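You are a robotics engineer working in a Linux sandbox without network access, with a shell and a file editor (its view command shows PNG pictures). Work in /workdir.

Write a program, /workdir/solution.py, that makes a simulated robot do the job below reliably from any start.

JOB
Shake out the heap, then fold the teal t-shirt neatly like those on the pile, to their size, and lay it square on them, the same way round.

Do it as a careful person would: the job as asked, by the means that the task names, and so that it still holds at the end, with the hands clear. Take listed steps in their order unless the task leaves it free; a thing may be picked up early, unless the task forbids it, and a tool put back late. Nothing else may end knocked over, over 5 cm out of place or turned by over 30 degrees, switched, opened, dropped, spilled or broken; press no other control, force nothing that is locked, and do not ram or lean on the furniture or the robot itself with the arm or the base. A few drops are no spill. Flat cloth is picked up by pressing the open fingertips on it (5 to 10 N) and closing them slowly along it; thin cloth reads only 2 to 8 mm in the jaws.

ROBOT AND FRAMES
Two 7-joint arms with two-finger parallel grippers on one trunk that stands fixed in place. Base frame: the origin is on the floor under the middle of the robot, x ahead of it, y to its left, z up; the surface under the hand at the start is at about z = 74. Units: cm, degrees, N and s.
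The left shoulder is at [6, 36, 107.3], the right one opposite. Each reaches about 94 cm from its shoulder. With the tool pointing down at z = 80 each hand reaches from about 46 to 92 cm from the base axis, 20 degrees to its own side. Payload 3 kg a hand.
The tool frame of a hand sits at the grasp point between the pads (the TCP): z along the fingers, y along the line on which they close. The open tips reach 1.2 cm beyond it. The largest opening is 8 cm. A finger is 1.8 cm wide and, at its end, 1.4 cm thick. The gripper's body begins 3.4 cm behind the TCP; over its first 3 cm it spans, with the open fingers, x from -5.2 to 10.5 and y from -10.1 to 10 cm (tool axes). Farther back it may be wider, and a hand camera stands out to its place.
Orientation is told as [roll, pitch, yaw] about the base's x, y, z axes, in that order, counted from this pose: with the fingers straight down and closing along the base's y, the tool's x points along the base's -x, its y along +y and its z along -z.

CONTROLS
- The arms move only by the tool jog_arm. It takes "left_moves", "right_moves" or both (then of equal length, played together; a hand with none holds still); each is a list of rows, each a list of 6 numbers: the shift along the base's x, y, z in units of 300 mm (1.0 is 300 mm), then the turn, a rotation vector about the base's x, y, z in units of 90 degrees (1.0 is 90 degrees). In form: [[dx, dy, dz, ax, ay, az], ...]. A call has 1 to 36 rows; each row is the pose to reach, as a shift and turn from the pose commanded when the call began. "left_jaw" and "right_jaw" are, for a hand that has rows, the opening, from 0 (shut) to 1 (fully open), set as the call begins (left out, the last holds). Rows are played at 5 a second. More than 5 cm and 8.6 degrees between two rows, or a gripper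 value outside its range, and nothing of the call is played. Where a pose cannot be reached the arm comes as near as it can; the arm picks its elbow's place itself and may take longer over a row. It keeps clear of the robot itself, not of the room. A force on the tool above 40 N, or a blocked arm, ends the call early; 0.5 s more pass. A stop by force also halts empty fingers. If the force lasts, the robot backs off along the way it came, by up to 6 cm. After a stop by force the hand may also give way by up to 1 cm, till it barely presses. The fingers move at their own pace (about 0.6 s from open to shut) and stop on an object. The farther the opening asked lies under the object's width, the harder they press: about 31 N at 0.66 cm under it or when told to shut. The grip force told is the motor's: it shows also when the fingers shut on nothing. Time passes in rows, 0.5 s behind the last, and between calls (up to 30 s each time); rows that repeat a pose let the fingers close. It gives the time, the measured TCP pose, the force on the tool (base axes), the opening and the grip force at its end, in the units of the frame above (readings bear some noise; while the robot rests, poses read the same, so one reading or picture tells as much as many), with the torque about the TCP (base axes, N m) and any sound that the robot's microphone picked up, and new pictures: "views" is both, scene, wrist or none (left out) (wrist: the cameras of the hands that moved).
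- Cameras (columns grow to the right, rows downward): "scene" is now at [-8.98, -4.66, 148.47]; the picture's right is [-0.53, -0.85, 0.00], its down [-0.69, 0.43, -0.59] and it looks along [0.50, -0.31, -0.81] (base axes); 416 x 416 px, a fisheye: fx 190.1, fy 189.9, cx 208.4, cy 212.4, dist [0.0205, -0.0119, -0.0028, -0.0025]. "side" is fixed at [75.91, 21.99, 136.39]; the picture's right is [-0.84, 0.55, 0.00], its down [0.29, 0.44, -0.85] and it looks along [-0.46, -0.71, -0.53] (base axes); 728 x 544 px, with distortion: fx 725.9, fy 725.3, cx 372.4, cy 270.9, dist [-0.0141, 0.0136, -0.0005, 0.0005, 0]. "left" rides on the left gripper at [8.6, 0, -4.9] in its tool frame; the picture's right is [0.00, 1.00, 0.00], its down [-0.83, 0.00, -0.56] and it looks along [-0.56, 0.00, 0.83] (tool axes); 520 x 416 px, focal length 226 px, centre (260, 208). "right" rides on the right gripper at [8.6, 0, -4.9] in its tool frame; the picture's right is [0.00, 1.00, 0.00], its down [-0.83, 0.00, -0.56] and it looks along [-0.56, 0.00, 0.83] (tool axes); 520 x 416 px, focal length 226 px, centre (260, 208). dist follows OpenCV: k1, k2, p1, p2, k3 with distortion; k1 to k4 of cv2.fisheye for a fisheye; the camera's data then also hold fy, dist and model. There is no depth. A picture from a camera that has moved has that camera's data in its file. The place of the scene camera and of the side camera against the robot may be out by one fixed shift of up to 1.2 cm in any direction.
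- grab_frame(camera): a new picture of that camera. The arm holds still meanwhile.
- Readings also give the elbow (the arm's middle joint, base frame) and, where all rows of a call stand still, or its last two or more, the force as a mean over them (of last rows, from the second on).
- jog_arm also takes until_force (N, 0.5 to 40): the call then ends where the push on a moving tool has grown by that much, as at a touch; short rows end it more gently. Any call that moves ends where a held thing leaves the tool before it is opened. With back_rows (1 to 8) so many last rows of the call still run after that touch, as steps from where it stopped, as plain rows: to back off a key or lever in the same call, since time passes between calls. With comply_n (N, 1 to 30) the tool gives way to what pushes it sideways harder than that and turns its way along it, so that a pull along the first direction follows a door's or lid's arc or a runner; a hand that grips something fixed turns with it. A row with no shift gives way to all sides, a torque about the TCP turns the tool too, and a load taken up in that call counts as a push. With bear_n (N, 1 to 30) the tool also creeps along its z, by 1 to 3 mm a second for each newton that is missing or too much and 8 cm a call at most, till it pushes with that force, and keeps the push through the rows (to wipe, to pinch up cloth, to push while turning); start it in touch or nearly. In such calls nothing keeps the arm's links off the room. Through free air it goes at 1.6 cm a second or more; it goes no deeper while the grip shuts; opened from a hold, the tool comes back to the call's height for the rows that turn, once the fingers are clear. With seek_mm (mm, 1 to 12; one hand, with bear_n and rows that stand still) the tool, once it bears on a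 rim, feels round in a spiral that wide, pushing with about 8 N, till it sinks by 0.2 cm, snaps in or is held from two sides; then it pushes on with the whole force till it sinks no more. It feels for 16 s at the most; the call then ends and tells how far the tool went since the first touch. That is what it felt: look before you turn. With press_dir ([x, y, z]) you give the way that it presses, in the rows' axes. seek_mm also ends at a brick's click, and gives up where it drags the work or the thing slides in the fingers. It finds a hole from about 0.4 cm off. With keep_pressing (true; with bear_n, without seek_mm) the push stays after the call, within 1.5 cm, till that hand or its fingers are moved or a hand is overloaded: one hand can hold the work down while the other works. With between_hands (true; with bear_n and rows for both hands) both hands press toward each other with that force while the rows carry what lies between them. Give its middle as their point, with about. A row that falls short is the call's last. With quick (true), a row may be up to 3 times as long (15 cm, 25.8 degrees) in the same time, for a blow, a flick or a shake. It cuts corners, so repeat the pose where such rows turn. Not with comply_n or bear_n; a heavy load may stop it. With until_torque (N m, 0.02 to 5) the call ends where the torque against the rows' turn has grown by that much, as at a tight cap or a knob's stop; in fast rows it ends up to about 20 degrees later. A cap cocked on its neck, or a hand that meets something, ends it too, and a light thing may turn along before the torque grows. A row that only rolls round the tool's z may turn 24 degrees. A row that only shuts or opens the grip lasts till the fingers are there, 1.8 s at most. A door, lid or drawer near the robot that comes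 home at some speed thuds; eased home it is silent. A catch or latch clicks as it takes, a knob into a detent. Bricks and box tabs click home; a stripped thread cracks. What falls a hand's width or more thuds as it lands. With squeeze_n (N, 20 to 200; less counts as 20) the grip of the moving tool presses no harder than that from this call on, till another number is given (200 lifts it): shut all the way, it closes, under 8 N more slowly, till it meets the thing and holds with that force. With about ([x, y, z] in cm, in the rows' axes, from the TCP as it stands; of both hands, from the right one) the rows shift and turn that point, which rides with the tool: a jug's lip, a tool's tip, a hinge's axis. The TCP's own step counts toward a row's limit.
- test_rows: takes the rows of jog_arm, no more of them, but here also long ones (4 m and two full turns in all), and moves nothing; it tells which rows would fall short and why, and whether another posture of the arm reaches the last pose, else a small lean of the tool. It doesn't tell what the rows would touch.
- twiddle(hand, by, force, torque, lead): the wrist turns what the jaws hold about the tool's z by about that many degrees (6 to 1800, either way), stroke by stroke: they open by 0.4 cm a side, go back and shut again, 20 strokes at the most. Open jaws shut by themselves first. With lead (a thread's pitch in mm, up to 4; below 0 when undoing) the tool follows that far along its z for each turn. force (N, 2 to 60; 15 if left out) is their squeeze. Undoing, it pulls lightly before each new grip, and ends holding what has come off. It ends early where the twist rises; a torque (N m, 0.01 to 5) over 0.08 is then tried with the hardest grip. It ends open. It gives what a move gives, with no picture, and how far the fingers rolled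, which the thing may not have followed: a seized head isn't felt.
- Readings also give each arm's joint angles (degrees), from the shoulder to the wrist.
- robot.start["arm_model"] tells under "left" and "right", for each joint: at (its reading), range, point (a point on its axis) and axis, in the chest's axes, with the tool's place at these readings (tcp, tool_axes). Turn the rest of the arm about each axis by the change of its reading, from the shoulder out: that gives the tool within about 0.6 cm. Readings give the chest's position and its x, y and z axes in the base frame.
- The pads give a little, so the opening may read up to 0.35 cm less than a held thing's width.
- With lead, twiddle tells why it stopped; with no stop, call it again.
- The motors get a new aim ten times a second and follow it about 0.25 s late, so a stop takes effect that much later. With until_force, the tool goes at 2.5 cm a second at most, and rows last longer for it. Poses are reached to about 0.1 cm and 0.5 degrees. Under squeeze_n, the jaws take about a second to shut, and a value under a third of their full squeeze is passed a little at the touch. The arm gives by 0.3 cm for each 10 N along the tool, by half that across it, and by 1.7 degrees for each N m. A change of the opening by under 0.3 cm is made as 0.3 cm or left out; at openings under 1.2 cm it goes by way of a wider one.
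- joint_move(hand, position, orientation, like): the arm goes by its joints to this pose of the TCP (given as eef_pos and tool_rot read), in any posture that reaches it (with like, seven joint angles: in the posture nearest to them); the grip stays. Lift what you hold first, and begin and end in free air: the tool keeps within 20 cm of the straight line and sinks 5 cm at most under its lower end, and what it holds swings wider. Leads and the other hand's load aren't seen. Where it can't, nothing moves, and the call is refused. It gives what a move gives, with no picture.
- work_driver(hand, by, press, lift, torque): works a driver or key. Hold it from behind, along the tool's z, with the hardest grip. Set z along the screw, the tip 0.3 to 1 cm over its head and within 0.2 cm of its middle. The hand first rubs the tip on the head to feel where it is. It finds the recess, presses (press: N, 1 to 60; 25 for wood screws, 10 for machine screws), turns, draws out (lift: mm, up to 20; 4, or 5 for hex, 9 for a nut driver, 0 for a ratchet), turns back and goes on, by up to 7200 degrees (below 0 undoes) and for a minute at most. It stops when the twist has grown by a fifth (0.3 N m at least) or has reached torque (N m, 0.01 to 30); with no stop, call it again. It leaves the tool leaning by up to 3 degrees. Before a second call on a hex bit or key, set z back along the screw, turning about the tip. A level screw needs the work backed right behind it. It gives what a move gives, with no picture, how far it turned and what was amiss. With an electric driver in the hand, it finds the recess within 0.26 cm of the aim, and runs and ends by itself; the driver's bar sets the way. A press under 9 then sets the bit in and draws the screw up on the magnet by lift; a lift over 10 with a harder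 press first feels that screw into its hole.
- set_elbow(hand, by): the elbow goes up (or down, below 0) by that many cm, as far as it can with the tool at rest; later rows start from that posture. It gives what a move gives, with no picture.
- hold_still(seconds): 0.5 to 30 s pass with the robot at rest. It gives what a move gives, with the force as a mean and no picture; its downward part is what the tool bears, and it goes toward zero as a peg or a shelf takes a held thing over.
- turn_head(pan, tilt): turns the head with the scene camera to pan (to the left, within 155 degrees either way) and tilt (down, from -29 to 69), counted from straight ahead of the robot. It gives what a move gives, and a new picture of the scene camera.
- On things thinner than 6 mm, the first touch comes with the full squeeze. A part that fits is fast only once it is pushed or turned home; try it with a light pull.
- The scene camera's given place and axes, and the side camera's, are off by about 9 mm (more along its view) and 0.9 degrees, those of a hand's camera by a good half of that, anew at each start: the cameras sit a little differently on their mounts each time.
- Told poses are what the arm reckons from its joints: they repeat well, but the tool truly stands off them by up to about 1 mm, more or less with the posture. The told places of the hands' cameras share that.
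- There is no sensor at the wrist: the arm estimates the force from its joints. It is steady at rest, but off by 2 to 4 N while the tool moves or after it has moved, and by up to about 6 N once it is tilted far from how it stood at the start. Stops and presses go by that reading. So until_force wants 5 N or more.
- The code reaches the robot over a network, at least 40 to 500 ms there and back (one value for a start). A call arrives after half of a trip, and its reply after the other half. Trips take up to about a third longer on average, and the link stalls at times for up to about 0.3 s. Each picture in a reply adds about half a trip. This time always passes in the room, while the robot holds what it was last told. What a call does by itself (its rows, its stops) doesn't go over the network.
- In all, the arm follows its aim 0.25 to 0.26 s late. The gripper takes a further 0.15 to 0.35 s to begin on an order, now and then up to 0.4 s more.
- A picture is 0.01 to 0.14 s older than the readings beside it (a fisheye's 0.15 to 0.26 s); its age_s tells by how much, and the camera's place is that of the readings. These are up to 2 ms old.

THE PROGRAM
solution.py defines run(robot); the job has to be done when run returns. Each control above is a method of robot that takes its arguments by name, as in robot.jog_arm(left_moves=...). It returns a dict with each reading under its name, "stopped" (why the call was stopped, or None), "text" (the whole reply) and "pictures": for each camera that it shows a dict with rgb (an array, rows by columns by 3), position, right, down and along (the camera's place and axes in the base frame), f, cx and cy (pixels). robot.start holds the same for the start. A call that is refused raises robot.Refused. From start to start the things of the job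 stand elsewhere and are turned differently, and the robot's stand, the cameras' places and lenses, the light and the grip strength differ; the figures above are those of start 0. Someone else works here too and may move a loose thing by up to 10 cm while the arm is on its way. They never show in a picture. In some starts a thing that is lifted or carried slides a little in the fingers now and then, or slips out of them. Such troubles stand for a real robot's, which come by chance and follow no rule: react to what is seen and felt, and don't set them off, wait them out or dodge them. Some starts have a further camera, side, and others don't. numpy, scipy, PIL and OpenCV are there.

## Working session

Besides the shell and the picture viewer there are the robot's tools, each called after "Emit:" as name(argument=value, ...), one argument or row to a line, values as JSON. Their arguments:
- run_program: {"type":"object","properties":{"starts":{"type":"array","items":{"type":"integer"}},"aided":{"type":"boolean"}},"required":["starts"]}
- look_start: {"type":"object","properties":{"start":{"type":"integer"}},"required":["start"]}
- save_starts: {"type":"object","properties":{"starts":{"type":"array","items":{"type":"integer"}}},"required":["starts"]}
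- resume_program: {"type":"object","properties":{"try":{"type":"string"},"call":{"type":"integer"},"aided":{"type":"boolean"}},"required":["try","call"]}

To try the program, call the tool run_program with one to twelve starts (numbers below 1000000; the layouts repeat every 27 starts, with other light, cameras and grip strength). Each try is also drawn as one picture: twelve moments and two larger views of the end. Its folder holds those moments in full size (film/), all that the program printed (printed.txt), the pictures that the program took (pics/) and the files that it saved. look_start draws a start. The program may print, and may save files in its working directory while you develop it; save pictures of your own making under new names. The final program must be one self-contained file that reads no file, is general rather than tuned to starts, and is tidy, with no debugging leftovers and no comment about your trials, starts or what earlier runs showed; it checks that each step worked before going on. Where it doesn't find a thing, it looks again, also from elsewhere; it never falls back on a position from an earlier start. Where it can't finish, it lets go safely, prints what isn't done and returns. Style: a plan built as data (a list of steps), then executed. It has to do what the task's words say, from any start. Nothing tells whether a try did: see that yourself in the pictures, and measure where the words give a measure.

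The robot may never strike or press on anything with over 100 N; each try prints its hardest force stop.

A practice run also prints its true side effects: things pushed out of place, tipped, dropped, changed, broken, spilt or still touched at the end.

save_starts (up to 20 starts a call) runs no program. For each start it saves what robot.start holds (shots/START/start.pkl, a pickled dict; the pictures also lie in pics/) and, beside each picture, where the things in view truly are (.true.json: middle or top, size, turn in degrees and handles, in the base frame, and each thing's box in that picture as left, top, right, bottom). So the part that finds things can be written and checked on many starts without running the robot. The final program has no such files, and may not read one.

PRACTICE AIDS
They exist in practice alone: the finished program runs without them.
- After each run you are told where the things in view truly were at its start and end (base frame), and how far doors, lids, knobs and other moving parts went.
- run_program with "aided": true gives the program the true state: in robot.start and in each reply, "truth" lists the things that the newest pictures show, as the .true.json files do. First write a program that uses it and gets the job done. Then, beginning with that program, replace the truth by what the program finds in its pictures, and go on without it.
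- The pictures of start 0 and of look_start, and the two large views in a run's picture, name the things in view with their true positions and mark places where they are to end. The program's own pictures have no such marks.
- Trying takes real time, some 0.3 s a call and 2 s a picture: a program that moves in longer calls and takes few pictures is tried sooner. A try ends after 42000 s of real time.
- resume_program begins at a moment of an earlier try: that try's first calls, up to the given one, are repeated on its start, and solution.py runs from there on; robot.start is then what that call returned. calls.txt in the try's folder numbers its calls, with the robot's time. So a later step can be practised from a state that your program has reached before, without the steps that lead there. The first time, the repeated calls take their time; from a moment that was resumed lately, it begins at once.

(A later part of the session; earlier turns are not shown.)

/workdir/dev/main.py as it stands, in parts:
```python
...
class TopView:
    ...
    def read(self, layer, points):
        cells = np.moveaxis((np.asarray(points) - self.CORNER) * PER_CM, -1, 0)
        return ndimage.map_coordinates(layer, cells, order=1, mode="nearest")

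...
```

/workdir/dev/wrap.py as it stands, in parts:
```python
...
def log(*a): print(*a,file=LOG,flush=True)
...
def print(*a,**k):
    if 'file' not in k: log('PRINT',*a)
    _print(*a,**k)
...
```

```bash
cd /workdir; grep -n "pinch<pick_up" runs/034_start8/log.txt | sed 's/| l [^|]*//' | head -60; echo; grep -n "pinch<pick_up" runs/034_start204/log.txt | sed 's/| l [^|]*//' | head -4;  grep -n "pinch<pick_up" runs/034_start7/log.txt | sed 's/| l [^|]*//' | head -4; echo; grep -n "pinch<pick_up" runs/034_start16/log.txt | sed 's/| l [^|]*//' | head -50
```

```text
30:#7 pinch<pick_up t=18.3 w=37  | r [65.05, -46.17, 81.8] F[0.5, 1.4, 0.9] o8.01
32:#8 pinch<pick_up:press t=23.6 w=335  | r [65.06, -46.15, 77.93] F[-0.4, 0.6, 2.0] o8.01
34:#9 pinch<pick_up:shut t=26.2 w=236  | r [65.07, -46.15, 76.52] F[0.3, 0.9, 2.7] o0.05
38:#10 pinch<pick_up:press t=28.6 w=187  | r [65.11, -46.17, 76.0] F[-0.6, 0.1, 4.6] o7.98
42:#11 pinch<pick_up t=30.4 w=128  | r [64.15, -44.65, 81.71] F[-0.1, 1.1, 0.3] o8.01
44:#12 pinch<pick_up:press t=35.7 w=432  | r [64.14, -44.64, 77.35] F[-0.1, 0.2, 4.4] o8.01
46:#13 pinch<pick_up:shut t=41.3 w=458  | r [64.21, -44.64, 76.28] F[2.0, 0.5, 8.3] o0.47
109:#28 pinch<pick_up t=84.4 w=5  | r [54.97, -54.18, 81.79] F[-1.6, 1.2, 2.0] o7.96
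111:#29 pinch<pick_up:press t=89.8 w=8  | r [54.99, -54.16, 77.86] F[0.3, -0.2, 2.9] o7.96
113:#30 pinch<pick_up:shut t=91.2 w=4  | r [55.0, -54.18, 77.74] F[0.6, 1.6, 2.3] o0.0
117:#31 pinch<pick_up:press t=93.8 w=72  | r [54.98, -54.2, 76.39] F[-0.8, 0.9, 1.9] o8.01
121:#32 pinch<pick_up t=95.5 w=47  | r [53.32, -54.75, 81.85] F[0.8, 0.9, 1.3] o8.01
123:#33 pinch<pick_up:press t=100.8 w=10  | r [53.28, -54.77, 77.78] F[-0.4, 0.9, 1.6] o8.01
125:#34 pinch<pick_up:shut t=102.4 w=5  | r [53.28, -54.74, 77.53] F[-1.3, 0.4, 1.7] o0.0
128:#35 pinch<pick_up:press t=105.2 w=100  | r [53.29, -54.71, 75.54] F[-1.3, 1.3, 6.4] o8.01
131:#36 pinch<pick_up t=106.8 w=43  | r [51.6, -55.32, 81.71] F[1.1, 1.4, 0.5] o8.01
133:#37 pinch<pick_up:press t=112.2 w=85  | r [51.57, -55.3, 76.7] F[-0.9, 0.7, 1.4] o8.01
135:#38 pinch<pick_up:shut t=117.7 w=365  | r [51.7, -55.41, 75.6] F[-1.8, -0.4, 10.0] o0.62
256:#73 pinch<pick_up t=228.3 w=4  | r [72.14, -61.58, 81.88] F[-0.2, 0.8, -0.1] o7.98
258:#74 pinch<pick_up:press t=233.7 w=56  | r [72.12, -61.6, 77.39] F[0.3, 0.4, 1.1] o7.98
260:#75 pinch<pick_up:shut t=237.4 w=104  | r [72.18, -61.62, 76.15] F[-0.1, 2.3, 7.3] o0.42
322:#90 pinch<pick_up t=279.4 w=5  | r [52.55, -38.72, 81.85] F[0.1, 3.2, 0.6] o8.01
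324:#91 pinch<pick_up:press t=284.8 w=10  | r [52.56, -38.72, 78.13] F[-0.6, 1.7, 1.7] o8.01
326:#92 pinch<pick_up:shut t=286.5 w=4  | r [52.53, -38.72, 78.06] F[-0.7, 2.0, 1.7] o0.0
330:#93 pinch<pick_up:press t=288.9 w=65  | r [52.55, -38.68, 76.91] F[-0.2, 1.5, 2.7] o8.01
334:#94 pinch<pick_up t=290.4 w=33  | r [50.8, -39.26, 81.89] F[0.9, 0.1, 0.7] o8.01
336:#95 pinch<pick_up:press t=295.7 w=33  | r [50.82, -39.19, 77.14] F[-0.7, 0.6, 2.3] o8.01
338:#96 pinch<pick_up:shut t=297.5 w=10  | r [50.83, -39.19, 76.91] F[-0.4, 1.2, 0.6] o0.0
342:#97 pinch<pick_up:press t=299.9 w=75  | r [50.88, -39.23, 75.71] F[-0.7, 0.6, 7.4] o7.98
346:#98 pinch<pick_up t=301.5 w=33  | r [49.14, -39.84, 81.68] F[0.2, 1.1, 1.7] o8.01
348:#99 pinch<pick_up:press t=306.8 w=9  | r [49.08, -39.78, 77.94] F[-0.9, 0.2, 0.7] o8.01
350:#100 pinch<pick_up:shut t=308.4 w=10  | r [49.08, -39.78, 77.63] F[-1.3, 2.1, 1.4] o0.0
354:#101 pinch<pick_up:press t=310.8 w=74  | r [49.07, -39.82, 76.05] F[0.3, 1.1, 2.3] o7.98
358:#102 pinch<pick_up t=312.4 w=31  | r [47.37, -40.39, 81.84] F[1.1, 1.4, 0.9] o7.98
370:#106 pinch<pick_up t=321.4 w=6  | r [50.07, -47.7, 81.82] F[-0.5, 0.2, 1.3] o8.01
372:#107 pinch<pick_up:press t=326.8 w=11  | r [50.05, -47.69, 78.5] F[1.1, 0.9, 1.2] o8.01
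374:#108 pinch<pick_up:shut t=328.3 w=4  | r [50.07, -47.66, 78.27] F[0.3, 2.0, 0.3] o0.0
378:#109 pinch<pick_up:press t=330.7 w=60  | r [50.01, -47.67, 76.92] F[0.4, 1.6, 2.3] o7.98
382:#110 pinch<pick_up t=332.1 w=34  | r [48.37, -47.02, 81.82] F[0.0, 0.8, 0.3] o7.98
384:#111 pinch<pick_up:press t=337.5 w=13  | r [48.38, -47.07, 78.02] F[-0.7, 1.6, 2.3] o7.98
386:#112 pinch<pick_up:shut t=339.3 w=6  | r [48.39, -47.06, 77.91] F[-0.6, 1.6, 2.4] o0.0
390:#113 pinch<pick_up:press t=341.9 w=68  | r [48.38, -47.05, 76.61] F[-1.0, 1.6, 3.3] o8.01
394:#114 pinch<pick_up t=343.3 w=30  | r [46.61, -46.38, 81.82] F[0.3, -0.5, -0.3] o8.01
396:#115 pinch<pick_up:press t=348.7 w=54  | r [46.64, -46.43, 76.96] F[0.2, 1.9, 1.4] o8.01
398:#116 pinch<pick_up:shut t=350.0 w=48  | r [46.65, -46.44, 76.96] F[0.2, 1.8, 1.5] o0.0
402:#117 pinch<pick_up:press t=352.6 w=110  | r [46.73, -46.43, 75.76] F[-3.2, 1.4, 11.1] o7.98
406:#118 pinch<pick_up t=354.2 w=34  | r [44.88, -45.78, 81.55] F[-0.1, 1.5, 1.0] o7.98
418:#122 pinch<pick_up t=362.6 w=4  | r [50.02, -47.29, 81.84] F[-1.2, 1.9, 1.1] o8.01
420:#123 pinch<pick_up:press t=368.0 w=9  | r [50.02, -47.33, 78.31] F[0.4, 0.8, 0.5] o8.01
422:#124 pinch<pick_up:shut t=369.5 w=3  | r [50.02, -47.31, 78.24] F[0.3, 0.8, -0.2] o0.0
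426:#125 pinch<pick_up:press t=372.1 w=74  | r [50.05, -47.28, 76.25] F[-0.6, 1.5, 2.3] o7.96
430:#126 pinch<pick_up t=373.8 w=35  | r [48.27, -46.69, 81.84] F[-0.4, 1.7, 0.8] o7.96
432:#127 pinch<pick_up:press t=379.1 w=11  | r [48.29, -46.72, 77.76] F[-1.4, 1.6, 1.0] o7.96
434:#128 pinch<pick_up:shut t=380.7 w=4  | r [48.33, -46.71, 77.56] F[0.4, 1.2, 1.6] o0.0
438:#129 pinch<pick_up:press t=383.1 w=63  | r [48.3, -46.72, 76.2] F[-1.4, 0.7, 1.4] o8.01
442:#130 pinch<pick_up t=384.7 w=32  | r [46.56, -46.03, 81.84] F[0.7, 0.5, 1.1] o8.01
444:#131 pinch<pick_up:press t=390.1 w=8  | r [46.55, -46.05, 77.77] F[0.0, 1.9, 1.5] o8.01
446:#132 pinch<pick_up:shut t=391.4 w=3  | r [46.55, -46.06, 77.67] F[-0.8, 1.1, 2.2] o0.0
450:#133 pinch<pick_up:press t=393.8 w=80  | r [46.57, -46.1, 76.01] F[-0.7, 2.1, 1.1] o7.93
454:#134 pinch<pick_up t=395.4 w=36  | r [44.84, -45.55, 81.81] F[-0.7, 2.0, 1.5] o7.93

30:#7 pinch<pick_up t=18.2 w=5  | r [52.62, -51.39, 81.9] F[-0.4, 0.4, 0.8] o8.01
32:#8 pinch<pick_up:press t=23.7 w=11  | r [52.62, -51.39, 77.67] F[-1.0, 2.0, 1.3] o8.01
34:#9 pinch<pick_up:shut t=27.5 w=195  | r [52.65, -51.4, 75.93] F[-1.2, 1.7, 6.2] o0.18
79:#20 pinch<pick_up t=58.7 w=5  | r [50.26, -53.98, 81.86] F[-0.3, 0.7, 0.6] o8.01
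29:#7 pinch<pick_up t=17.0 w=5  | r [52.74, -51.71, 81.88] F[0.8, 0.1, -0.7] o8.0
31:#8 pinch<pick_up:press t=22.4 w=152  | r [52.88, -51.69, 75.34] F[0.8, 1.6, 8.6] o7.96
33:#9 pinch<pick_up:shut t=24.9 w=177  | r [52.96, -51.75, 75.37] F[0.5, -2.3, 9.9] o0.7
271:#71 pinch<pick_up t=237.3 w=6  | r [70.25, -16.21, 85.63] F[1.6, -0.5, 0.2] o8.0

30:#7 pinch<pick_up t=21.6 w=21  | r [53.45, -49.99, 81.86] F[2.1, -0.1, 0.7] o8.0
32:#8 pinch<pick_up:press t=27.2 w=317  | r [53.47, -49.94, 76.09] F[1.4, -0.4, 5.7] o8.0
34:#9 pinch<pick_up:shut t=30.1 w=285  | r [53.51, -49.97, 76.03] F[0.1, -0.1, 7.6] o0.76
109:#28 pinch<pick_up t=99.3 w=8  | r [28.86, -50.54, 81.91] F[-0.5, 1.0, 0.2] o8.0
111:#29 pinch<pick_up:press t=105.0 w=54  | r [27.94, -49.99, 76.94] F[1.6, 0.0, -0.9] o8.0
113:#30 pinch<pick_up:shut t=106.8 w=66  | r [27.9, -49.96, 76.73] F[1.3, -0.7, -1.0] o0.0
116:#31 pinch<pick_up:press t=108.7 w=57 stopped in row 1 (right hand): the force on the tool passed its limit  | r [27.96, -49.85, 76.48] F[0.8, -2.3, 1.3] o7.15
119:#32 pinch<pick_up t=110.8 w=69  | r [30.38, -49.55, 81.75] F[0.3, -0.2, -0.5] o6.97
121:#33 pinch<pick_up:press t=116.5 w=112  | r [29.48, -48.96, 76.32] F[-2.0, -0.8, 9.6] o6.95
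123:#34 pinch<pick_up:shut t=118.7 w=99  | r [29.37, -48.91, 75.74] F[-0.9, -1.6, 7.7] o0.0
126:#35 pinch<pick_up:press t=120.3 w=56 stopped in row 1 (right hand): the force on the tool passed its limit  | r [29.59, -48.94, 76.07] F[0.6, 0.3, 1.3] o3.54
129:#36 pinch<pick_up t=122.3 w=51  | r [31.78, -48.44, 81.85] F[0.8, 0.4, -2.6] o3.54
131:#37 pinch<pick_up:press t=128.0 w=98  | r [31.0, -48.1, 75.9] F[0.2, 2.3, 12.2] o3.5
133:#38 pinch<pick_up:shut t=129.8 w=77  | r [31.0, -48.09, 75.74] F[1.4, -0.4, 5.0] o0.0
137:#39 pinch<pick_up:press t=132.7 w=122  | r [31.12, -48.04, 76.14] F[-1.3, 2.2, 10.8] o7.96
141:#40 pinch<pick_up t=134.8 w=69  | r [33.15, -47.39, 81.57] F[1.9, 0.3, -0.9] o8.0
153:#44 pinch<pick_up t=146.0 w=7  | r [31.78, -42.05, 81.84] F[0.8, -1.3, 0.1] o7.98
155:#45 pinch<pick_up:press t=151.6 w=79  | r [30.47, -41.72, 76.21] F[0.6, -0.9, 5.8] o7.96
157:#46 pinch<pick_up:shut t=153.9 w=86  | r [30.33, -41.7, 75.81] F[-2.0, -0.8, 11.3] o0.3
251:#69 pinch<pick_up t=237.2 w=6  | r [30.14, -39.28, 81.86] F[0.0, -0.7, -0.7] o7.98
253:#70 pinch<pick_up:press t=242.9 w=71  | r [28.31, -39.03, 76.6] F[1.6, -0.6, 0.8] o7.96
255:#71 pinch<pick_up:shut t=244.7 w=80  | r [28.29, -39.06, 76.39] F[1.0, 0.1, -1.6] o0.0
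259:#72 pinch<pick_up:press t=246.5 w=110 stopped in row 1 (right hand): the force on the tool passed its limit  | r [28.08, -39.28, 76.45] F[0.1, -0.1, 2.7] o7.57
263:#73 pinch<pick_up t=248.9 w=51  | r [31.49, -40.38, 81.98] F[0.3, -1.2, -1.1] o3.96
265:#74 pinch<pick_up:press t=254.6 w=126  | r [29.85, -40.07, 76.15] F[1.7, -0.8, 7.5] o3.93
267:#75 pinch<pick_up:shut t=256.6 w=103 stopped in row 1 (right hand): the force on the tool passed its limit  | r [29.79, -40.08, 75.81] F[0.7, 1.7, 6.5] o0.0
271:#76 pinch<pick_up:press t=258.5 w=71 stopped in row 1 (right hand): the force on the tool passed its limit  | r [30.03, -40.23, 76.28] F[1.4, 1.2, 1.9] o7.96
275:#77 pinch<pick_up t=260.7 w=37  | r [32.95, -41.46, 81.79] F[0.0, 1.8, 1.1] o6.03
277:#78 pinch<pick_up:press t=266.4 w=141  | r [31.8, -41.29, 75.97] F[0.5, 0.4, 8.1] o6.05
279:#79 pinch<pick_up:shut t=272.3 w=271  | r [31.75, -41.24, 75.79] F[1.6, 0.9, 9.5] o0.39
347:#95 pinch<pick_up t=327.9 w=8  | r [59.1, -38.42, 81.85] F[0.6, 0.2, -0.6] o7.96
349:#96 pinch<pick_up:press t=333.6 w=140  | r [59.18, -38.39, 75.6] F[-0.2, -1.1, 7.7] o7.96
351:#97 pinch<pick_up:shut t=336.9 w=157  | r [59.19, -38.31, 75.61] F[0.9, 0.1, 7.6] o0.51
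```

```bash
cd /workdir; for k in 213 5 23 10 7 15 20 24 9; do echo == $k; grep  "pinch<pick_up" runs/033_start$k/log.txt | sed 's/| l [^|]*//' | head -3; done; for k in 7 204 208 212; do echo == $k; grep -E "locate_tips|pinch<pick_up" runs/034_start$k/log.txt | sed 's/| l [^|]*//' | head -4; done; cat tools/maps.py; cat tools/mont.py
```

```text
== 213
#7 pinch<pick_up t=18.6 w=28  | r [52.82, -51.48, 76.33] F[2.4, 0.2, -1.2] o7.97
#8 pinch<pick_up:press t=20.8 w=117  | r [52.94, -51.55, 75.35] F[0.5, 0.7, 9.8] o7.95
#9 pinch<pick_up:shut t=23.6 w=244  | r [53.01, -51.56, 75.4] F[-0.9, 1.0, 10.2] o0.64
== 5
#7 pinch<pick_up t=22.8 w=39  | r [52.65, -51.49, 76.33] F[-1.3, -0.2, 0.2] o7.99
#8 pinch<pick_up:press t=25.2 w=176  | r [52.76, -51.49, 75.36] F[-2.4, 1.2, 7.9] o7.97
#9 pinch<pick_up:shut t=29.3 w=271  | r [52.81, -51.51, 75.4] F[0.6, -0.1, 5.8] o0.7
== 23
#7 pinch<pick_up t=19.2 w=26  | r [52.56, -51.41, 76.38] F[0.7, 0.6, 0.1] o8.0
#8 pinch<pick_up:press t=21.5 w=115  | r [52.61, -51.42, 75.35] F[-1.7, -0.8, 7.7] o7.97
#9 pinch<pick_up:shut t=25.3 w=306  | r [52.63, -51.39, 75.4] F[-0.6, 1.1, 6.0] o0.71
== 10
#8 pinch<pick_up t=22.4 w=41  | r [52.58, -51.46, 76.32] F[-1.5, -0.4, 0.4] o7.98
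#9 pinch<pick_up:press t=24.7 w=165  | r [52.68, -51.49, 75.37] F[-2.0, 0.2, 7.6] o7.96
#10 pinch<pick_up:shut t=28.1 w=241  | r [52.7, -51.51, 75.39] F[-0.5, -1.6, 5.6] o0.69
== 7
#7 pinch<pick_up t=17.8 w=39  | r [52.66, -51.7, 76.34] F[-0.1, 1.0, 0.0] o8.0
#8 pinch<pick_up:press t=19.9 w=150  | r [52.82, -51.7, 75.31] F[-0.4, -0.4, 7.7] o7.96
#9 pinch<pick_up:shut t=25.5 w=400  | r [52.94, -51.75, 75.37] F[3.4, 0.5, 8.1] o0.66
== 15
#7 pinch<pick_up t=18.9 w=25  | r [52.72, -51.54, 76.33] F[1.8, -1.0, -1.6] o7.95
#8 pinch<pick_up:press t=21.1 w=111  | r [52.81, -51.64, 75.28] F[-0.7, -0.3, 7.3] o7.95
#9 pinch<pick_up:shut t=26.8 w=412  | r [52.86, -51.62, 75.38] F[-0.3, -0.2, 9.8] o0.69
== 20
#7 pinch<pick_up t=20.5 w=40  | r [52.67, -51.38, 76.34] F[0.5, 0.8, -0.3] o7.98
#8 pinch<pick_up:press t=22.9 w=166  | r [52.77, -51.29, 75.32] F[-1.7, 1.0, 8.4] o7.94
#9 pinch<pick_up:shut t=26.2 w=249  | r [52.77, -51.36, 75.37] F[0.5, 2.0, 7.6] o0.63
== 24
#8 pinch<pick_up t=23.0 w=28  | r [52.52, -51.44, 76.28] F[0.2, 0.0, -0.4] o7.97
#9 pinch<pick_up:press t=25.4 w=138  | r [52.61, -51.47, 75.34] F[-1.5, 0.2, 8.9] o7.95
#10 pinch<pick_up:shut t=29.2 w=292  | r [52.69, -51.47, 75.4] F[1.4, -0.5, 8.2] o0.72
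== 9
#7 pinch<pick_up t=19.6 w=47  | r [69.37, -34.36, 76.36] F[-0.7, 0.8, 0.2] o7.98
#8 pinch<pick_up:press t=21.9 w=172  | r [69.43, -34.44, 75.24] F[-3.3, 0.2, 7.2] o7.98
#9 pinch<pick_up:shut t=23.8 w=172  | r [69.28, -34.43, 75.24] F[-4.4, 2.4, 6.9] o0.0
== 7
  > locate_tips ['([ 52.7 -51.7],-110.5)', '([ 69.2 -35. ],21.4)', '([ 65.  -46.7],-68.2)']
#7 pinch<pick_up t=17.0 w=5  | r [52.74, -51.71, 81.88] F[0.8, 0.1, -0.7] o8.0
#8 pinch<pick_up:press t=22.4 w=152  | r [52.88, -51.69, 75.34] F[0.8, 1.6, 8.6] o7.96
#9 pinch<pick_up:shut t=24.9 w=177  | r [52.96, -51.75, 75.37] F[0.5, -2.3, 9.9] o0.7
== 204
  > locate_tips ['([ 52.6 -51.4],-119.7)', '([ 69.  -35.1],23.3)', '([ 64.8 -46.7],-68.6)']
#7 pinch<pick_up t=18.2 w=5  | r [52.62, -51.39, 81.9] F[-0.4, 0.4, 0.8] o8.01
#8 pinch<pick_up:press t=23.7 w=11  | r [52.62, -51.39, 77.67] F[-1.0, 2.0, 1.3] o8.01
#9 pinch<pick_up:shut t=27.5 w=195  | r [52.65, -51.4, 75.93] F[-1.2, 1.7, 6.2] o0.18
== 208
  > locate_tips ['([ 52.8 -51.7],-108.1)', '([ 69.5 -34.6],22.9)', '([ 65.2 -46.7],-68.1)']
#7 pinch<pick_up t=17.8 w=6  | r [52.92, -51.66, 81.77] F[3.6, -2.0, 0.4] o7.96
#8 pinch<pick_up:press t=23.2 w=138  | r [52.95, -51.63, 75.41] F[-0.9, -3.0, 8.4] o7.96
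#9 pinch<pick_up:shut t=25.8 w=167  | r [53.01, -51.73, 75.39] F[0.3, -2.3, 9.8] o0.7
== 212
  > locate_tips ['([ 52.9 -51.3],-115.0)', '([ 69.2 -34.8],21.8)', '([ 65.2 -46.3],-66.3)']
#7 pinch<pick_up t=19.2 w=6  | r [52.88, -51.26, 81.89] F[0.0, -1.5, -0.9] o7.99
#8 pinch<pick_up:press t=24.6 w=124  | r [52.86, -51.23, 76.14] F[-1.1, 0.5, 0.7] o7.99
#9 pinch<pick_up:shut t=27.4 w=188  | r [52.93, -51.29, 75.55] F[0.3, -1.0, 7.1] o0.64
# usage: maps.py out run:k:n ... : top views in the base frame with true corners and the hands
exec(open('/workdir/tools/fin.py').read().split("if __name__")[0])
ims=[]
for a in sys.argv[2:]:
    run,k,n=a.split(':'); k=int(k); n=int(n); c=camE(run,k,n); G=Frame([58,-46],0)
    im,xy=rect(c,G,74.5,38,54,4.4); im=im.copy(); P=lambda p:xy(*G.local(p[:2]))
    try:
        cs,neck=truth_after(run,k,n)
        for p,t in zip([*cs,neck],'h0 h1 s0 s1 nk'.split()): cv2.circle(im,P(p),3,(255,0,255),-1); cv2.putText(im,t,P(p),0,.45,(255,0,0),1)
    except Exception as x: pass
    t=ptruth(run,k); pile=Pile(t.origin,t.heading,27.6,35.7); v=TopView(c,TABLE+.7,pile)
    for i,f in enumerate(locate_tips(v,pile)): cv2.line(im,P(f.point(0,4.7)),P(f.point(0,-4.7)),(255,255,0) if i==0 else (255,255,255),2 if i==0 else 1)
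    cv2.putText(im,a,(5,18),0,.6,(255,255,0),2); ims.append(im)
while len(ims)%4 and len(ims)>4: ims.append(ims[0]*0)
Image.fromarray(np.vstack([np.hstack(ims[i:i+4]) for i in range(0,len(ims),4)])).save(sys.argv[1])
import sys
from PIL import Image, ImageDraw
def mont(files,out,cols,w=None,labels=None):
    ims=[Image.open(f).convert('RGB') for f in files]
    if w: ims=[im.resize((w,int(im.height*w/im.width)),Image.LANCZOS) for im in ims]
    W=max(i.width for i in ims);H=max(i.height for i in ims)
    rows=(len(ims)+cols-1)//cols
    M=Image.new('RGB',(W*cols,H*rows))
    d=ImageDraw.Draw(M)
    for k,im in enumerate(ims):
        M.paste(im,((k%cols)*W,(k//cols)*H))
        d.text(((k%cols)*W+3,(k//cols)*H+3),labels[k] if labels else files[k][-28:],fill=(255,255,0))
    M.save(out)
if __name__=='__main__':
    out=sys.argv[1];cols=int(sys.argv[2]);w=int(sys.argv[3])
    mont(sys.argv[4:],out,cols,w or None)
```

```bash
cd /workdir; python tools/prof.py /tmp/n17.png 034:{7,212,16} 2>&1 | tail; cat tools/prof.py | head -40
```

```text
7 s -18.7..18.2 l -14.4..13.5 edges -12.9/12.9 -13.7/12.9 -13.8/12.8 -14.4/12.8 -13.1/12.5 | neck [16.0, 0.5] own [[9.6, -3.4], [9.5, -7.8], [1.4, 3.4], [5.6, -3.6]] top 82.2 corners [[-18.7, 10.4], [-17.8, -11.9], [12.5, -13.3], [16.2, 11.3]]
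7 s -18.3..17.7 l -14.8..14.0 edges -13.4/13.7 -14.0/13.9 -14.0/13.7 -14.1/13.3 -14.6/12.8 | neck [16.6, -1.3] own [[9.9, 0.3], [8.6, -5.4], [4.3, 5.5], [5.2, -5.4]] top 81.1 corners [[-16.8, 13.5], [-17.8, -12.9], [13.9, -15.4], [17.0, 12.8]]
212 s -18.1..16.1 l -14.1..13.0 edges -13.2/12.5 -13.6/13.0 -13.8/13.0 -13.9/12.4 -13.7/12.3 | neck [14.7, -0.9] own [[12.4, 1.2], [10.0, -3.8], [4.2, 5.6], [3.7, -6.9]] top 82.3 corners [[-17.3, 10.2], [-18.0, -12.7], [13.8, -14.5], [14.6, 12.5]]
212 s -18.7..17.3 l -14.2..14.1 edges -13.4/12.5 -13.8/12.7 -13.5/13.5 -13.9/13.6 -14.2/13.7 | neck [16.3, -1.1] own [[12.4, 0.6], [3.3, -7.3], [3.5, 5.2], [7.9, -4.5]] top 81.7 corners [[-16.7, 11.2], [-18.4, -13.0], [14.3, -13.8], [15.8, 14.5]]
16 s -19.1..17.6 l -13.9..13.9 edges -12.8/13.0 -13.1/12.9 -13.3/13.0 -13.6/13.9 -13.5/13.5 | neck [16.1, 0.7] own [[10.2, -0.8], [12.2, -6.7], [3.3, 5.4], [3.6, -1.9]] top 82.8 corners [[-17.9, -11.9], [13.6, -14.2], [16.1, 13.7], [-17.2, 9.6]]
# usage: prof.py out run:k ... : final top view + side profile (rectified onto the vertical plane along the right edge)
exec(open('/workdir/tools/fin.py').read().split("if __name__")[0])
def side(run,k,n,l=-11,px=11):
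    c=camE(run,k,n); t=ptruth(run,k,-1)
    z,s=np.meshgrid(np.arange(87,73,-1/px),np.arange(-22,22,1/px),indexing='ij')
    P=np.dstack([t.origin+s[...,None]*t.ahead+l*t.left,z]); im=c.sample(c.rgb,P)
    im=(255*(im/max(np.percentile(im,97),1)).clip(0,1)**.6).astype(np.uint8)
    for h in (77.8,79.8,81.8,83.8): im[int((87-h)*px),::6]=(255,255,0)
    return im
if __name__=='__main__':
    ims=[]
    for a in sys.argv[2:]:
        run,k=a.split(':'); k=int(k)
        try:
            L=logof(run,k); tops=[n for n in calls(run,k,'look_down') if re.search(rf'#{n} look_down<(script|smooth|pat|insp)',L)]
            for n in tops:
                later=[m for m in calls(run,k,'profile') if m>n]
                if later and [x for x in tops if n<x<later[0]]: later=[]
                top=final(run,k,n=n); ims.append(np.vstack([top,side(run,k,later[0]) if later else np.zeros((154,top.shape[1],3),np.uint8)]))
        except Exception as x: print(a,'x',repr(x))
    while len(ims)%4 and len(ims)>4: ims.append(ims[0]*0)
    Image.fromarray(np.vstack([np.hstack(ims[i:i+4]) for i in range(0,len(ims),4)])).save(sys.argv[1])
```

View /tmp/n17.png

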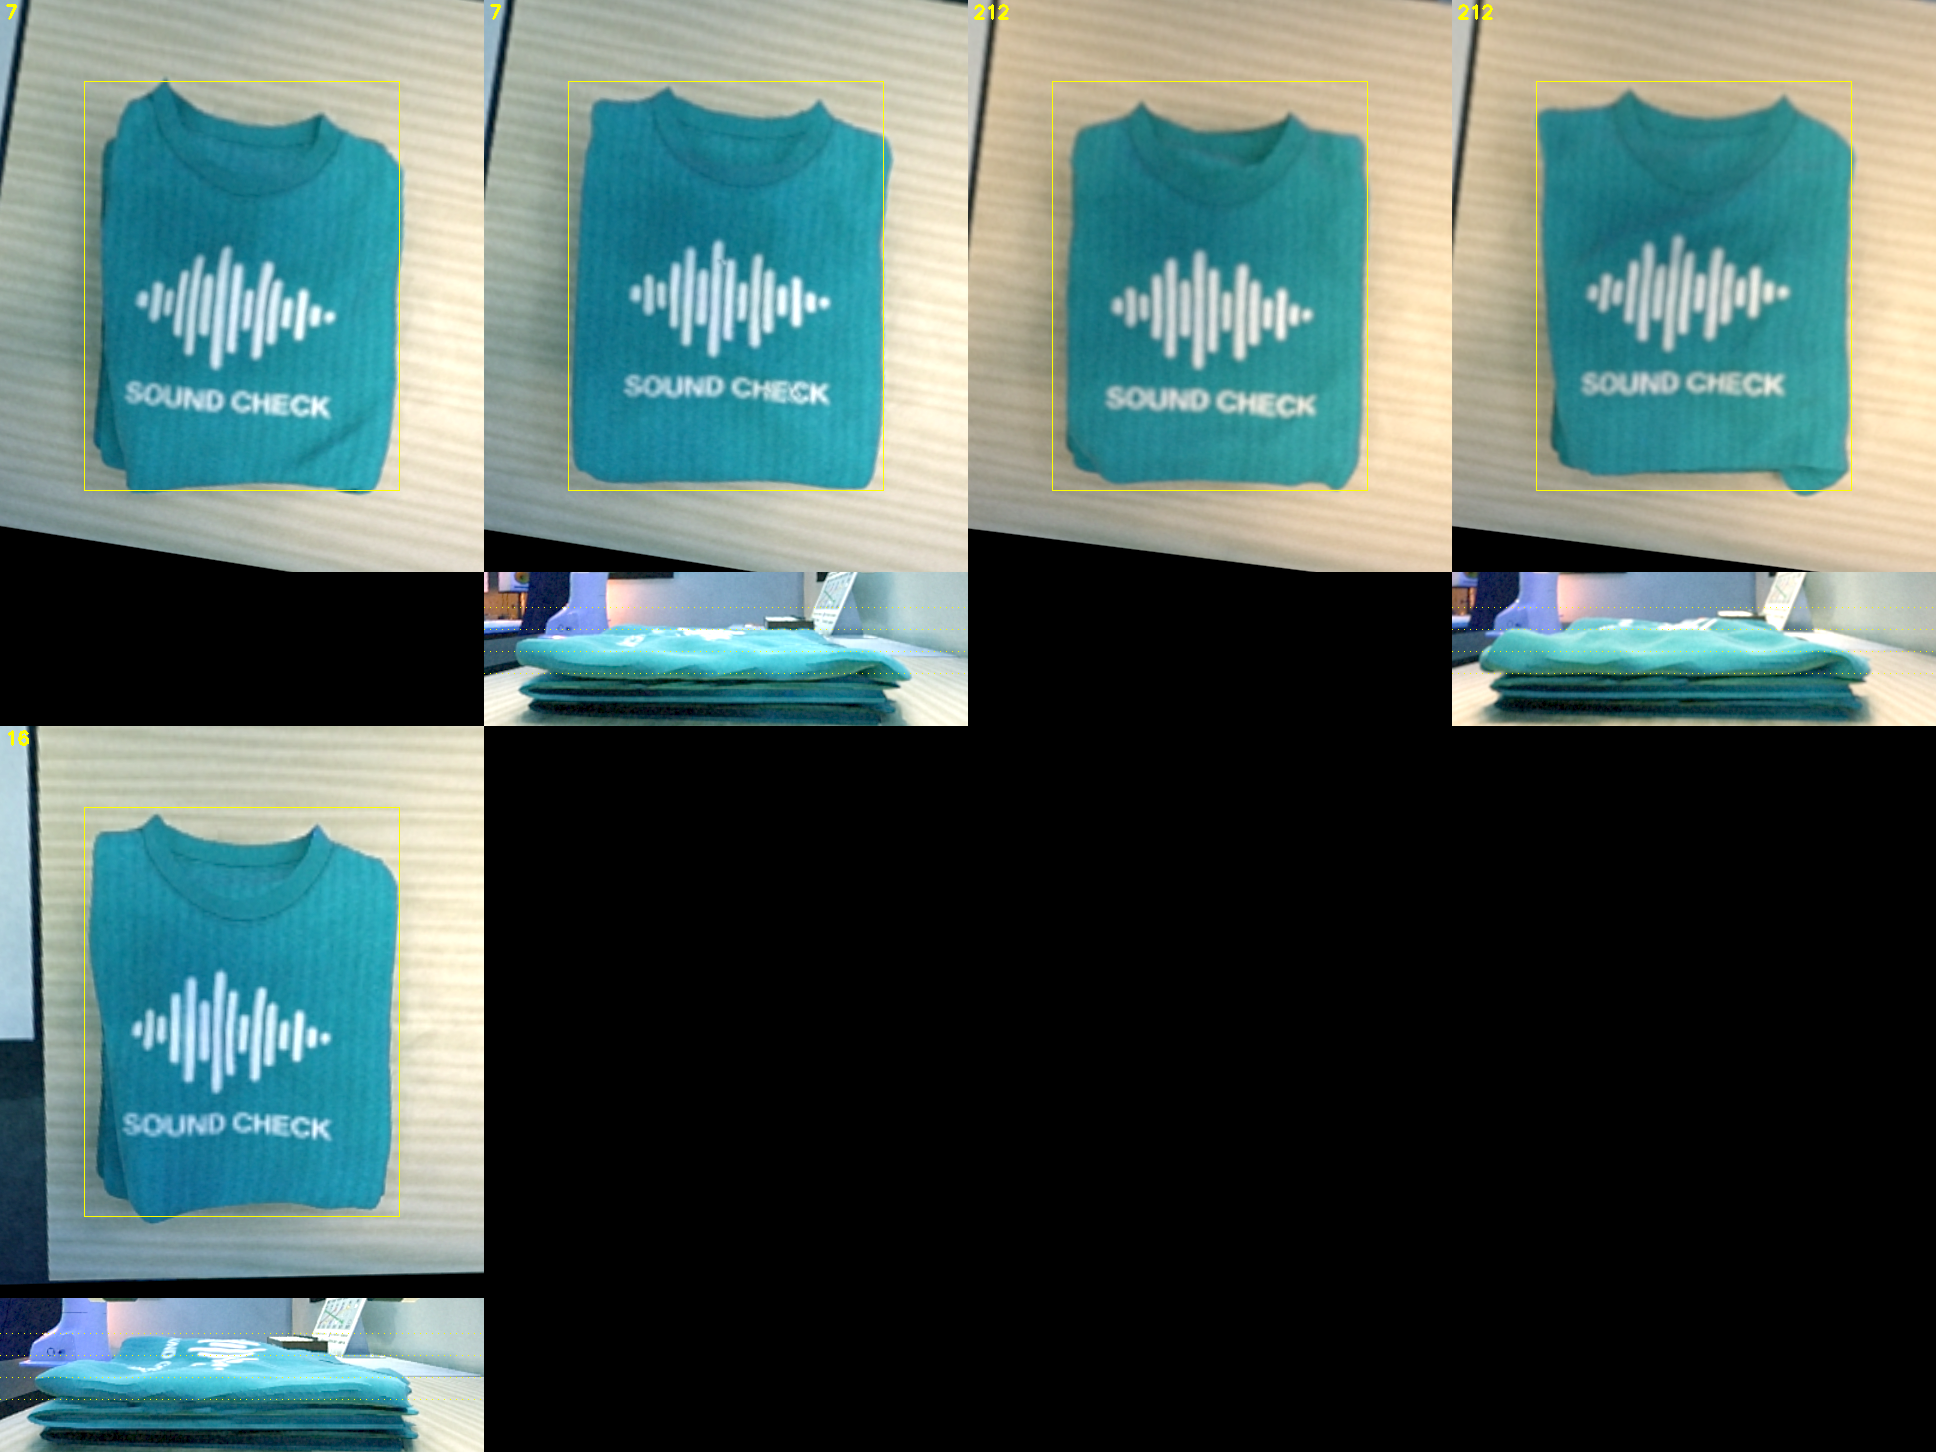

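```bash
cd /workdir; python - <<'E'
import re
for k,(a,b) in {6:(0,200)}.items():
    L=open(f'runs/034_start{k}/log.txt').read().split('\n')
    on=False;cnt=0
    for i,l in enumerate(L):
        if l.startswith('STEP spread'): on=True
        if not on: continue
        if l.startswith('#'):
            m=re.match(r'(#\d+ \S+) t=\S+ w=\d+ (.*?)\| l (\[.*?\]).*?o(\S+) \| r (\[.*?\]).*?o(\S+)',l)
            if m:
                J=L[i+1].split('] e')
                jr=re.findall(r'\[[^\]]*\]',L[i+1])
                f=lambda s:[round(float(x)) for x in re.findall(r'-?[\d.]+',s)]
                print(m[1][:38].ljust(38),m[2][:20],f(m[3]),m[4],f(m[5]),m[6],'JR',f(jr[2]),f(jr[3]),'JL',f(jr[0]))
            else: print(l[:200])
            cnt+=1
        elif l.startswith(('PRINT','  >','   SHORT','STEP')): print(l[:220])
        if cnt>48: break
E
```

```text
STEP spread
#40 pinch<spread                         [36, -18, 92] 0.31 [61, -59, 76] 7.97 JR [-24, 38, 1, 114, -1, 28, 12] [30, -46, 127] JL [25, 29, 48, 127, 62, -22, -72]
#41 pinch<spread:press                   [36, -18, 92] 0.31 [61, -59, 75] 7.97 JR [-24, 39, 1, 114, -1, 27, 12] [30, -47, 126] JL [25, 29, 48, 127, 62, -22, -72]
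#42 pinch<spread:shut                    [36, -18, 92] 0.31 [61, -60, 75] 0.54 JR [-24, 39, 1, 114, -1, 27, 12] [30, -47, 126] JL [25, 29, 48, 127, 62, -22, -72]
#43 lay_sideways<spread                  [36, -6, 134] 0.31 [20, -56, 129] 0.54 JR [-37, -68, -10, 141, -7, 87, 42] [-16, -22, 127] JL [89, -18, -25, 102, -16, 77, -30]
#44 tauten<lay_sideways                  [36, -6, 134] 0.31 [19, -61, 128] 0.54 JR [-37, -63, -16, 139, -10, 84, 38] [-15, -23, 129] JL [89, -18, -25, 102, -16, 77, -30]
  > tauten 57.3
#45 lay_sideways<spread                  [76, -4, 82] 0.31 [73, -61, 77] 0.54 JR [-16, 49, -8, 103, -32, 2, 96] [34, -45, 122] JL [47, 58, -21, 77, 47, 24, -95]
#46 look_down<lay_sideways               [40, 24, 116] 3.6 [51, -53, 124] 3.64 JR [-53, -5, 33, 96, -3, 102, -20] [12, -37, 139] JL [73, -40, -43, 130, -16, 94, 40]
  > locate_collar ([ 56.  -67.6],-89.2)
  > locate_chest ['([ 56.  -67.6],-89.2)', False]
#47 pinch<spread                         [36, -9, 81] 8.01 [38, -60, 81] 8.01 JR [-69, 12, 28, 155, -21, 15, 80] [14, -48, 137] JL [96, 32, -37, 127, 37, 32, -58]
#48 pinch<spread:press                   [36, -9, 79] 7.97 [38, -60, 75] 8.01 JR [-56, 23, 12, 151, -35, 8, 90] [18, -51, 133] JL [95, 34, -35, 127, 38, 30, -58]
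#49 pinch<spread:shut                    [36, -9, 79] 0.32 [38, -60, 75] 0.53 JR [-56, 23, 11, 151, -35, 8, 91] [18, -51, 133] JL [94, 34, -34, 126, 38, 30, -59]
#50 lay_sideways<spread                  [36, -6, 134] 0.32 [20, -56, 129] 0.53 JR [-73, -66, 4, 140, 16, 89, 16] [-1, -12, 128] JL [104, -22, -36, 102, -22, 78, -26]
#51 tauten<lay_sideways                stopped in row 9 (ri [35, -6, 134] 0.32 [19, -60, 129] 0.53 JR [-73, -61, 2, 139, 14, 86, 14] [-1, -13, 130] JL [104, -22, -36, 102, -22, 78, -26]
  > tauten 55.8
#52 lay_sideways<spread                  [76, -6, 82] 0.32 [73, -61, 77] 0.53 JR [-154, -68, 132, 96, 85, 24, 17] [37, -28, 114] JL [52, 62, -28, 74, 56, 28, -97]
#53 look_down<lay_sideways               [40, 24, 116] 3.64 [51, -53, 124] 3.64 JR [-106, -22, 73, 95, 12, 104, -35] [16, -29, 138] JL [132, 45, -132, 128, 28, 101, -12]
  > locate_collar ([ 57.7 -66.8],-91.0)
  > locate_chest ['([ 57.7 -66.8],-92.1)', True]
STEP fold_across
#54 pinch<fold_across                    [40, -29, 77] 7.96 [75, -31, 77] 7.97 JR [-135, -61, 135, 96, 64, 38, -30] [32, -19, 117] JL [110, 83, -67, 80, 71, 58, 35]
#55 pinch<fold_across:press              [40, -29, 76] 7.96 [75, -31, 76] 7.97 JR [-136, -63, 136, 94, 65, 37, -30] [32, -19, 117] JL [108, 84, -66, 78, 71, 58, 35]
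#56 pinch<fold_across:shut               [40, -29, 76] 0.44 [75, -31, 76] 0.88 JR [-136, -63, 136, 94, 65, 37, -30] [32, -19, 117] JL [108, 84, -65, 78, 71, 57, 35]
#57 fold_across                          [39, -37, 95] 0.42 [75, -41, 96] 0.87 JR [-144, -39, 126, 99, 60, 59, -36] [29, -27, 129] JL [85, 44, -24, 84, 32, 28, 46]
   SHORT ['left hand out of reach, approached as far as the arm can: row 6 (row 6: the arm would meet the other arm; short by 1.8 cm and 2.0 degrees)']
#58 clear_elbow<fold_across:set_elbow    [38, -37, 95] 0.42 [75, -41, 96] 0.87 JR [-162, -29, 151, 101, 43, 49, -28] [28, -33, 131] JL [85, 44, -24, 84, 32, 28, 46]
#59 fold_across                          [38, -40, 102] 0.42 [75, -44, 104] 0.87 JR [-160, -27, 142, 95, 48, 64, -30] [27, -34, 132] JL [84, 42, -21, 81, 36, 26, 44]
   SHORT ['left hand out of reach, approached as far as the arm can: row 2 (row 2: the arm would meet the other arm; short by 3.0 cm and 4.0 degrees)']
#60 fold_across                          [38, -41, 103] 0.42 [74, -45, 106] 0.87 JR [-161, -27, 141, 94, 48, 66, -30] [27, -34, 133] JL [83, 41, -20, 80, 36, 26, 44]
   SHORT ['left hand out of reach, approached as far as the arm can: row 1 (row 1: the arm would meet the other arm; short by 3.2 cm and 4.0 degrees)']
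#61 fold_across                          [38, -41, 103] 0.42 [75, -45, 106] 0.87 JR [-161, -27, 141, 94, 49, 66, -29] [27, -34, 133] JL [83, 42, -20, 80, 36, 26, 43]
   SHORT ['left hand out of reach, approached as far as the arm can: row 1 (row 1: the arm would meet the other arm; short by 2.9 cm and 3.0 degrees)']
#62 fold_across                          [38, -41, 103] 0.42 [74, -45, 106] 0.87 JR [-161, -26, 140, 94, 48, 65, -30] [26, -34, 133] JL [83, 41, -20, 80, 36, 26, 43]
   SHORT ['left hand out of reach, approached as far as the arm can: row 1 (row 1: the arm would meet the other arm; short by 2.9 cm and 4.0 degrees)']
#63 fold_across                          [38, -41, 103] 0.42 [75, -45, 106] 0.87 JR [-161, -27, 141, 94, 49, 66, -30] [27, -34, 133] JL [83, 41, -20, 80, 36, 26, 43]
   SHORT ['left hand out of reach, approached as far as the arm can: row 1 (row 1: the arm would meet the other arm; short by 2.7 cm and 3.0 degrees)']
PRINT Trying to fold its hem under: an arm cannot reach where it should go.
STEP hang_up
#64 hang_up                              [38, -40, 104] 7.96 [75, -45, 106] 0.87 JR [-161, -27, 141, 94, 49, 66, -30] [26, -34, 133] JL [83, 40, -20, 81, 36, 26, 43]
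   SHORT ['left hand out of reach, approached as far as the arm can: row 4 (row 4: the arm would meet the other arm; short by 2.5 cm and 0.0 degrees)']
#65 hang_up                              [38, -40, 104] 7.96 [75, -45, 106] 0.87 JR [-161, -27, 141, 94, 49, 66, -30] [27, -34, 133] JL [83, 40, -20, 81, 36, 26, 43]
   SHORT ['left hand out of reach, approached as far as the arm can: row 3 (row 3: the arm would meet the other arm; short by 2.5 cm and 0.0 degrees)']
#66 hang_up                              [38, -41, 103] 7.96 [75, -45, 106] 0.87 JR [-161, -27, 141, 94, 49, 66, -30] [27, -34, 133] JL [83, 41, -20, 80, 35, 26, 44]
   SHORT ['left hand out of reach, approached as far as the arm can: row 2 (row 2: the arm would meet the other arm; short by 2.8 cm and 0.0 degrees)']
#67 hang_up                              [38, -41, 103] 7.96 [75, -45, 106] 0.87 JR [-161, -27, 141, 94, 49, 66, -30] [27, -34, 133] JL [83, 41, -20, 80, 35, 26, 44]
   SHORT ['left hand out of reach, approached as far as the arm can: row 1 (row 1: the arm would meet the other arm; short by 2.8 cm and 0.0 degrees)']
#68 hang_up                              [38, -41, 103] 7.96 [75, -45, 106] 0.87 JR [-161, -27, 141, 94, 49, 66, -30] [27, -34, 133] JL [83, 41, -20, 80, 35, 26, 44]
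   SHORT ['left hand out of reach, approached as far as the arm can: row 1 (row 1: the arm would meet the other arm; short by 6.0 cm and 0.0 degrees)']
#69 hang_up                              [38, -41, 103] 7.96 [75, -45, 106] 0.87 JR [-161, -27, 141, 94, 49, 66, -30] [27, -34, 133] JL [83, 41, -20, 80, 35, 26, 44]
   SHORT ['left hand out of reach, approached as far as the arm can: row 1 (row 1: the arm would meet the other arm; short by 7.6 cm and 0.0 degrees)']
PRINT Trying to hang the shirt from the right hand: an arm cannot reach where it should go.
#70 unwind<regroup:joint_move            [40, 24, 116] 7.96 [75, -45, 106] 0.87 JR [-161, -27, 140, 94, 49, 66, -29] [27, -34, 133] JL [35, -28, -15, 130, -1, 90, 23]
STEP hang_up
#71 hang_up                              [54, 4, 110] 7.96 [42, -28, 166] 0.82 JR [-100, 48, 142, 85, 20, 70, -41] [8, -55, 133] JL [47, 4, -14, 109, 0, 67, -27]
  > locate_print ([53.3 -6.9],-0.1)
  > relocate_pile Pile([52.32 -7.44],0.9,27.98,36.35)
STEP catch_corner
#72 catch_corner                         [62, -10, 100] 7.96 [42, -28, 166] 0.82 JR [-99, 48, 142, 85, 20, 70, -41] [8, -56, 133] JL [23, 54, 5, 56, 51, 97, -118]
#73 catch_corner                         [51, -3, 100] 7.96 [42, -28, 166] 0.82 JR [-99, 48, 142, 85, 20, 70, -41] [8, -56, 133] JL [22, 14, 5, 120, 70, 64, -128]
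  > locate_lowest_tip [ 41.7 -26.4 107.4]
#74 catch_corner                         [51, -3, 100] 7.96 [42, -28, 150] 0.82 JR [-117, 55, 146, 111, 10, 69, -42] [0, -58, 131] JL [22, 14, 5, 120, 70, 64, -128]
#75 catch_corner                         [62, -10, 100] 7.96 [42, -28, 150] 0.82 JR [-117, 55, 147, 111, 10, 69, -42] [0, -58, 131] JL [22, 54, 7, 56, 49, 97, -117]
#76 catch_corner                         [51, -3, 100] 7.96 [42, -28, 150] 0.82 JR [-117, 55, 147, 111, 10, 69, -42] [0, -58, 131] JL [23, 14, 4, 120, 70, 64, -128]
  > locate_lowest_tip [ 42.7 -30.4  91.6]
#77 catch_corner                         [42, -32, 95] 7.96 [42, -28, 150] 0.82 JR [-117, 55, 147, 111, 10, 69, -42] [0, -58, 131] JL [38, 43, 18, 94, 105, 55, -143]
#78 catch_corner:shut                    [42, -32, 95] 0.37 [42, -28, 150] 0.82 JR [-117, 55, 147, 111, 10, 69, -42] [0, -58, 131] JL [38, 43, 18, 94, 105, 54, -142]
STEP shake_out
#79 shake_out                            [66, -18, 126] 0.37 [66, -72, 126] 0.82 JR [-100, 15, 75, 100, -12, 37, -4] [12, -47, 137] JL [35, 30, 6, 64, 17, 51, -32]
#80 shake_out                            [36, -18, 92] 0.37 [36, -72, 92] 0.82 JR [-142, 26, 76, 160, -26, -14, -26] [-1, -52, 135] JL [37, 23, 31, 133, 35, -17, -41]
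#81 look_down<shake_out                  [36, -18, 92] 0.37 [35, -69, 103] 3.6 JR [-148, 24, 103, 127, 164, -33, -202] [1, -49, 137] JL [37, 23, 31, 133, 35, -17, -41]
   SHORT ['right hand out of reach, approached as far as the arm can: row 8 (row 8: joint 5, 6 at its end (1 is at the shoulder); short by 5.8 cm and 12.0 degrees)']
#82 look_down<shake_out                  [36, -18, 92] 0.37 [35, -69, 103] 3.6 JR [-148, 23, 103, 127, 164, -33, -202] [1, -48, 137] JL [37, 23, 31, 133, 35, -17, -41]
   SHORT ['right hand out of reach, approached as far as the arm can: row 1 (row 1: joint 5, 6 at its end (1 is at the shoulder); short by 5.7 cm and 12.0 degrees)']
#83 look_down<shake_out                  [36, -18, 92] 0.37 [35, -69, 103] 3.6 JR [-148, 23, 103, 127, 164, -33, -202] [1, -48, 137] JL [37, 23, 31, 133, 35, -17, -41]
   SHORT ['right hand out of reach, approached as far as the arm can: row 1 (row 1: joint 5, 6 at its end (1 is at the shoulder); short by 7.7 cm and 15.0 degrees)']
#84 look_down<shake_out                  [36, -18, 92] 0.37 [35, -69, 103] 3.6 JR [-148, 23, 104, 127, 164, -33, -202] [1, -48, 137] JL [37, 23, 31, 133, 35, -17, -41]
   SHORT ['right hand out of reach, approached as far as the arm can: row 1 (row 1: joint 5, 6 at its end (1 is at the shoulder); short by 7.6 cm and 15.0 degrees)']
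#85 look_down<shake_out                  [36, -18, 92] 0.37 [35, -69, 103] 3.6 JR [-148, 22, 104, 127, 164, -32, -202] [2, -48, 137] JL [37, 23, 31, 133, 35, -17, -41]
   SHORT ['right hand out of reach, approached as far as the arm can: row 1 (row 1: joint 5, 6 at its end (1 is at the shoulder); short by 7.6 cm and 15.0 degrees)']
#86 look_down<shake_out                  [36, -18, 92] 0.37 [35, -69, 103] 3.6 JR [-149, 22, 104, 127, 164, -33, -201] [1, -48, 137] JL [37, 23, 31, 133, 35, -17, -41]
   SHORT ['right hand out of reach, approached as far as the arm can: row 1 (row 1: joint 5, 6 at its end (1 is at the shoulder); short by 7.6 cm and 15.0 degrees)']
PRINT Trying to shake it out: an arm cannot reach where it should go.
#87 unwind<regroup:joint_move            [36, -18, 92] 0.37 [48, -68, 122] 3.6 JR [-38, 2, 5, 92, -8, 98, -34] [14, -41, 138] JL [37, 23, 31, 133, 35, -17, -41]
STEP hang_up
#88 put_down<hang_up                     [40, -38, 86] 0.37 [48, -68, 122] 3.6 JR [-38, 3, 5, 92, -8, 98, -34] [14, -42, 138] JL [70, 53, -2, 84, 36, 3, -36]
```

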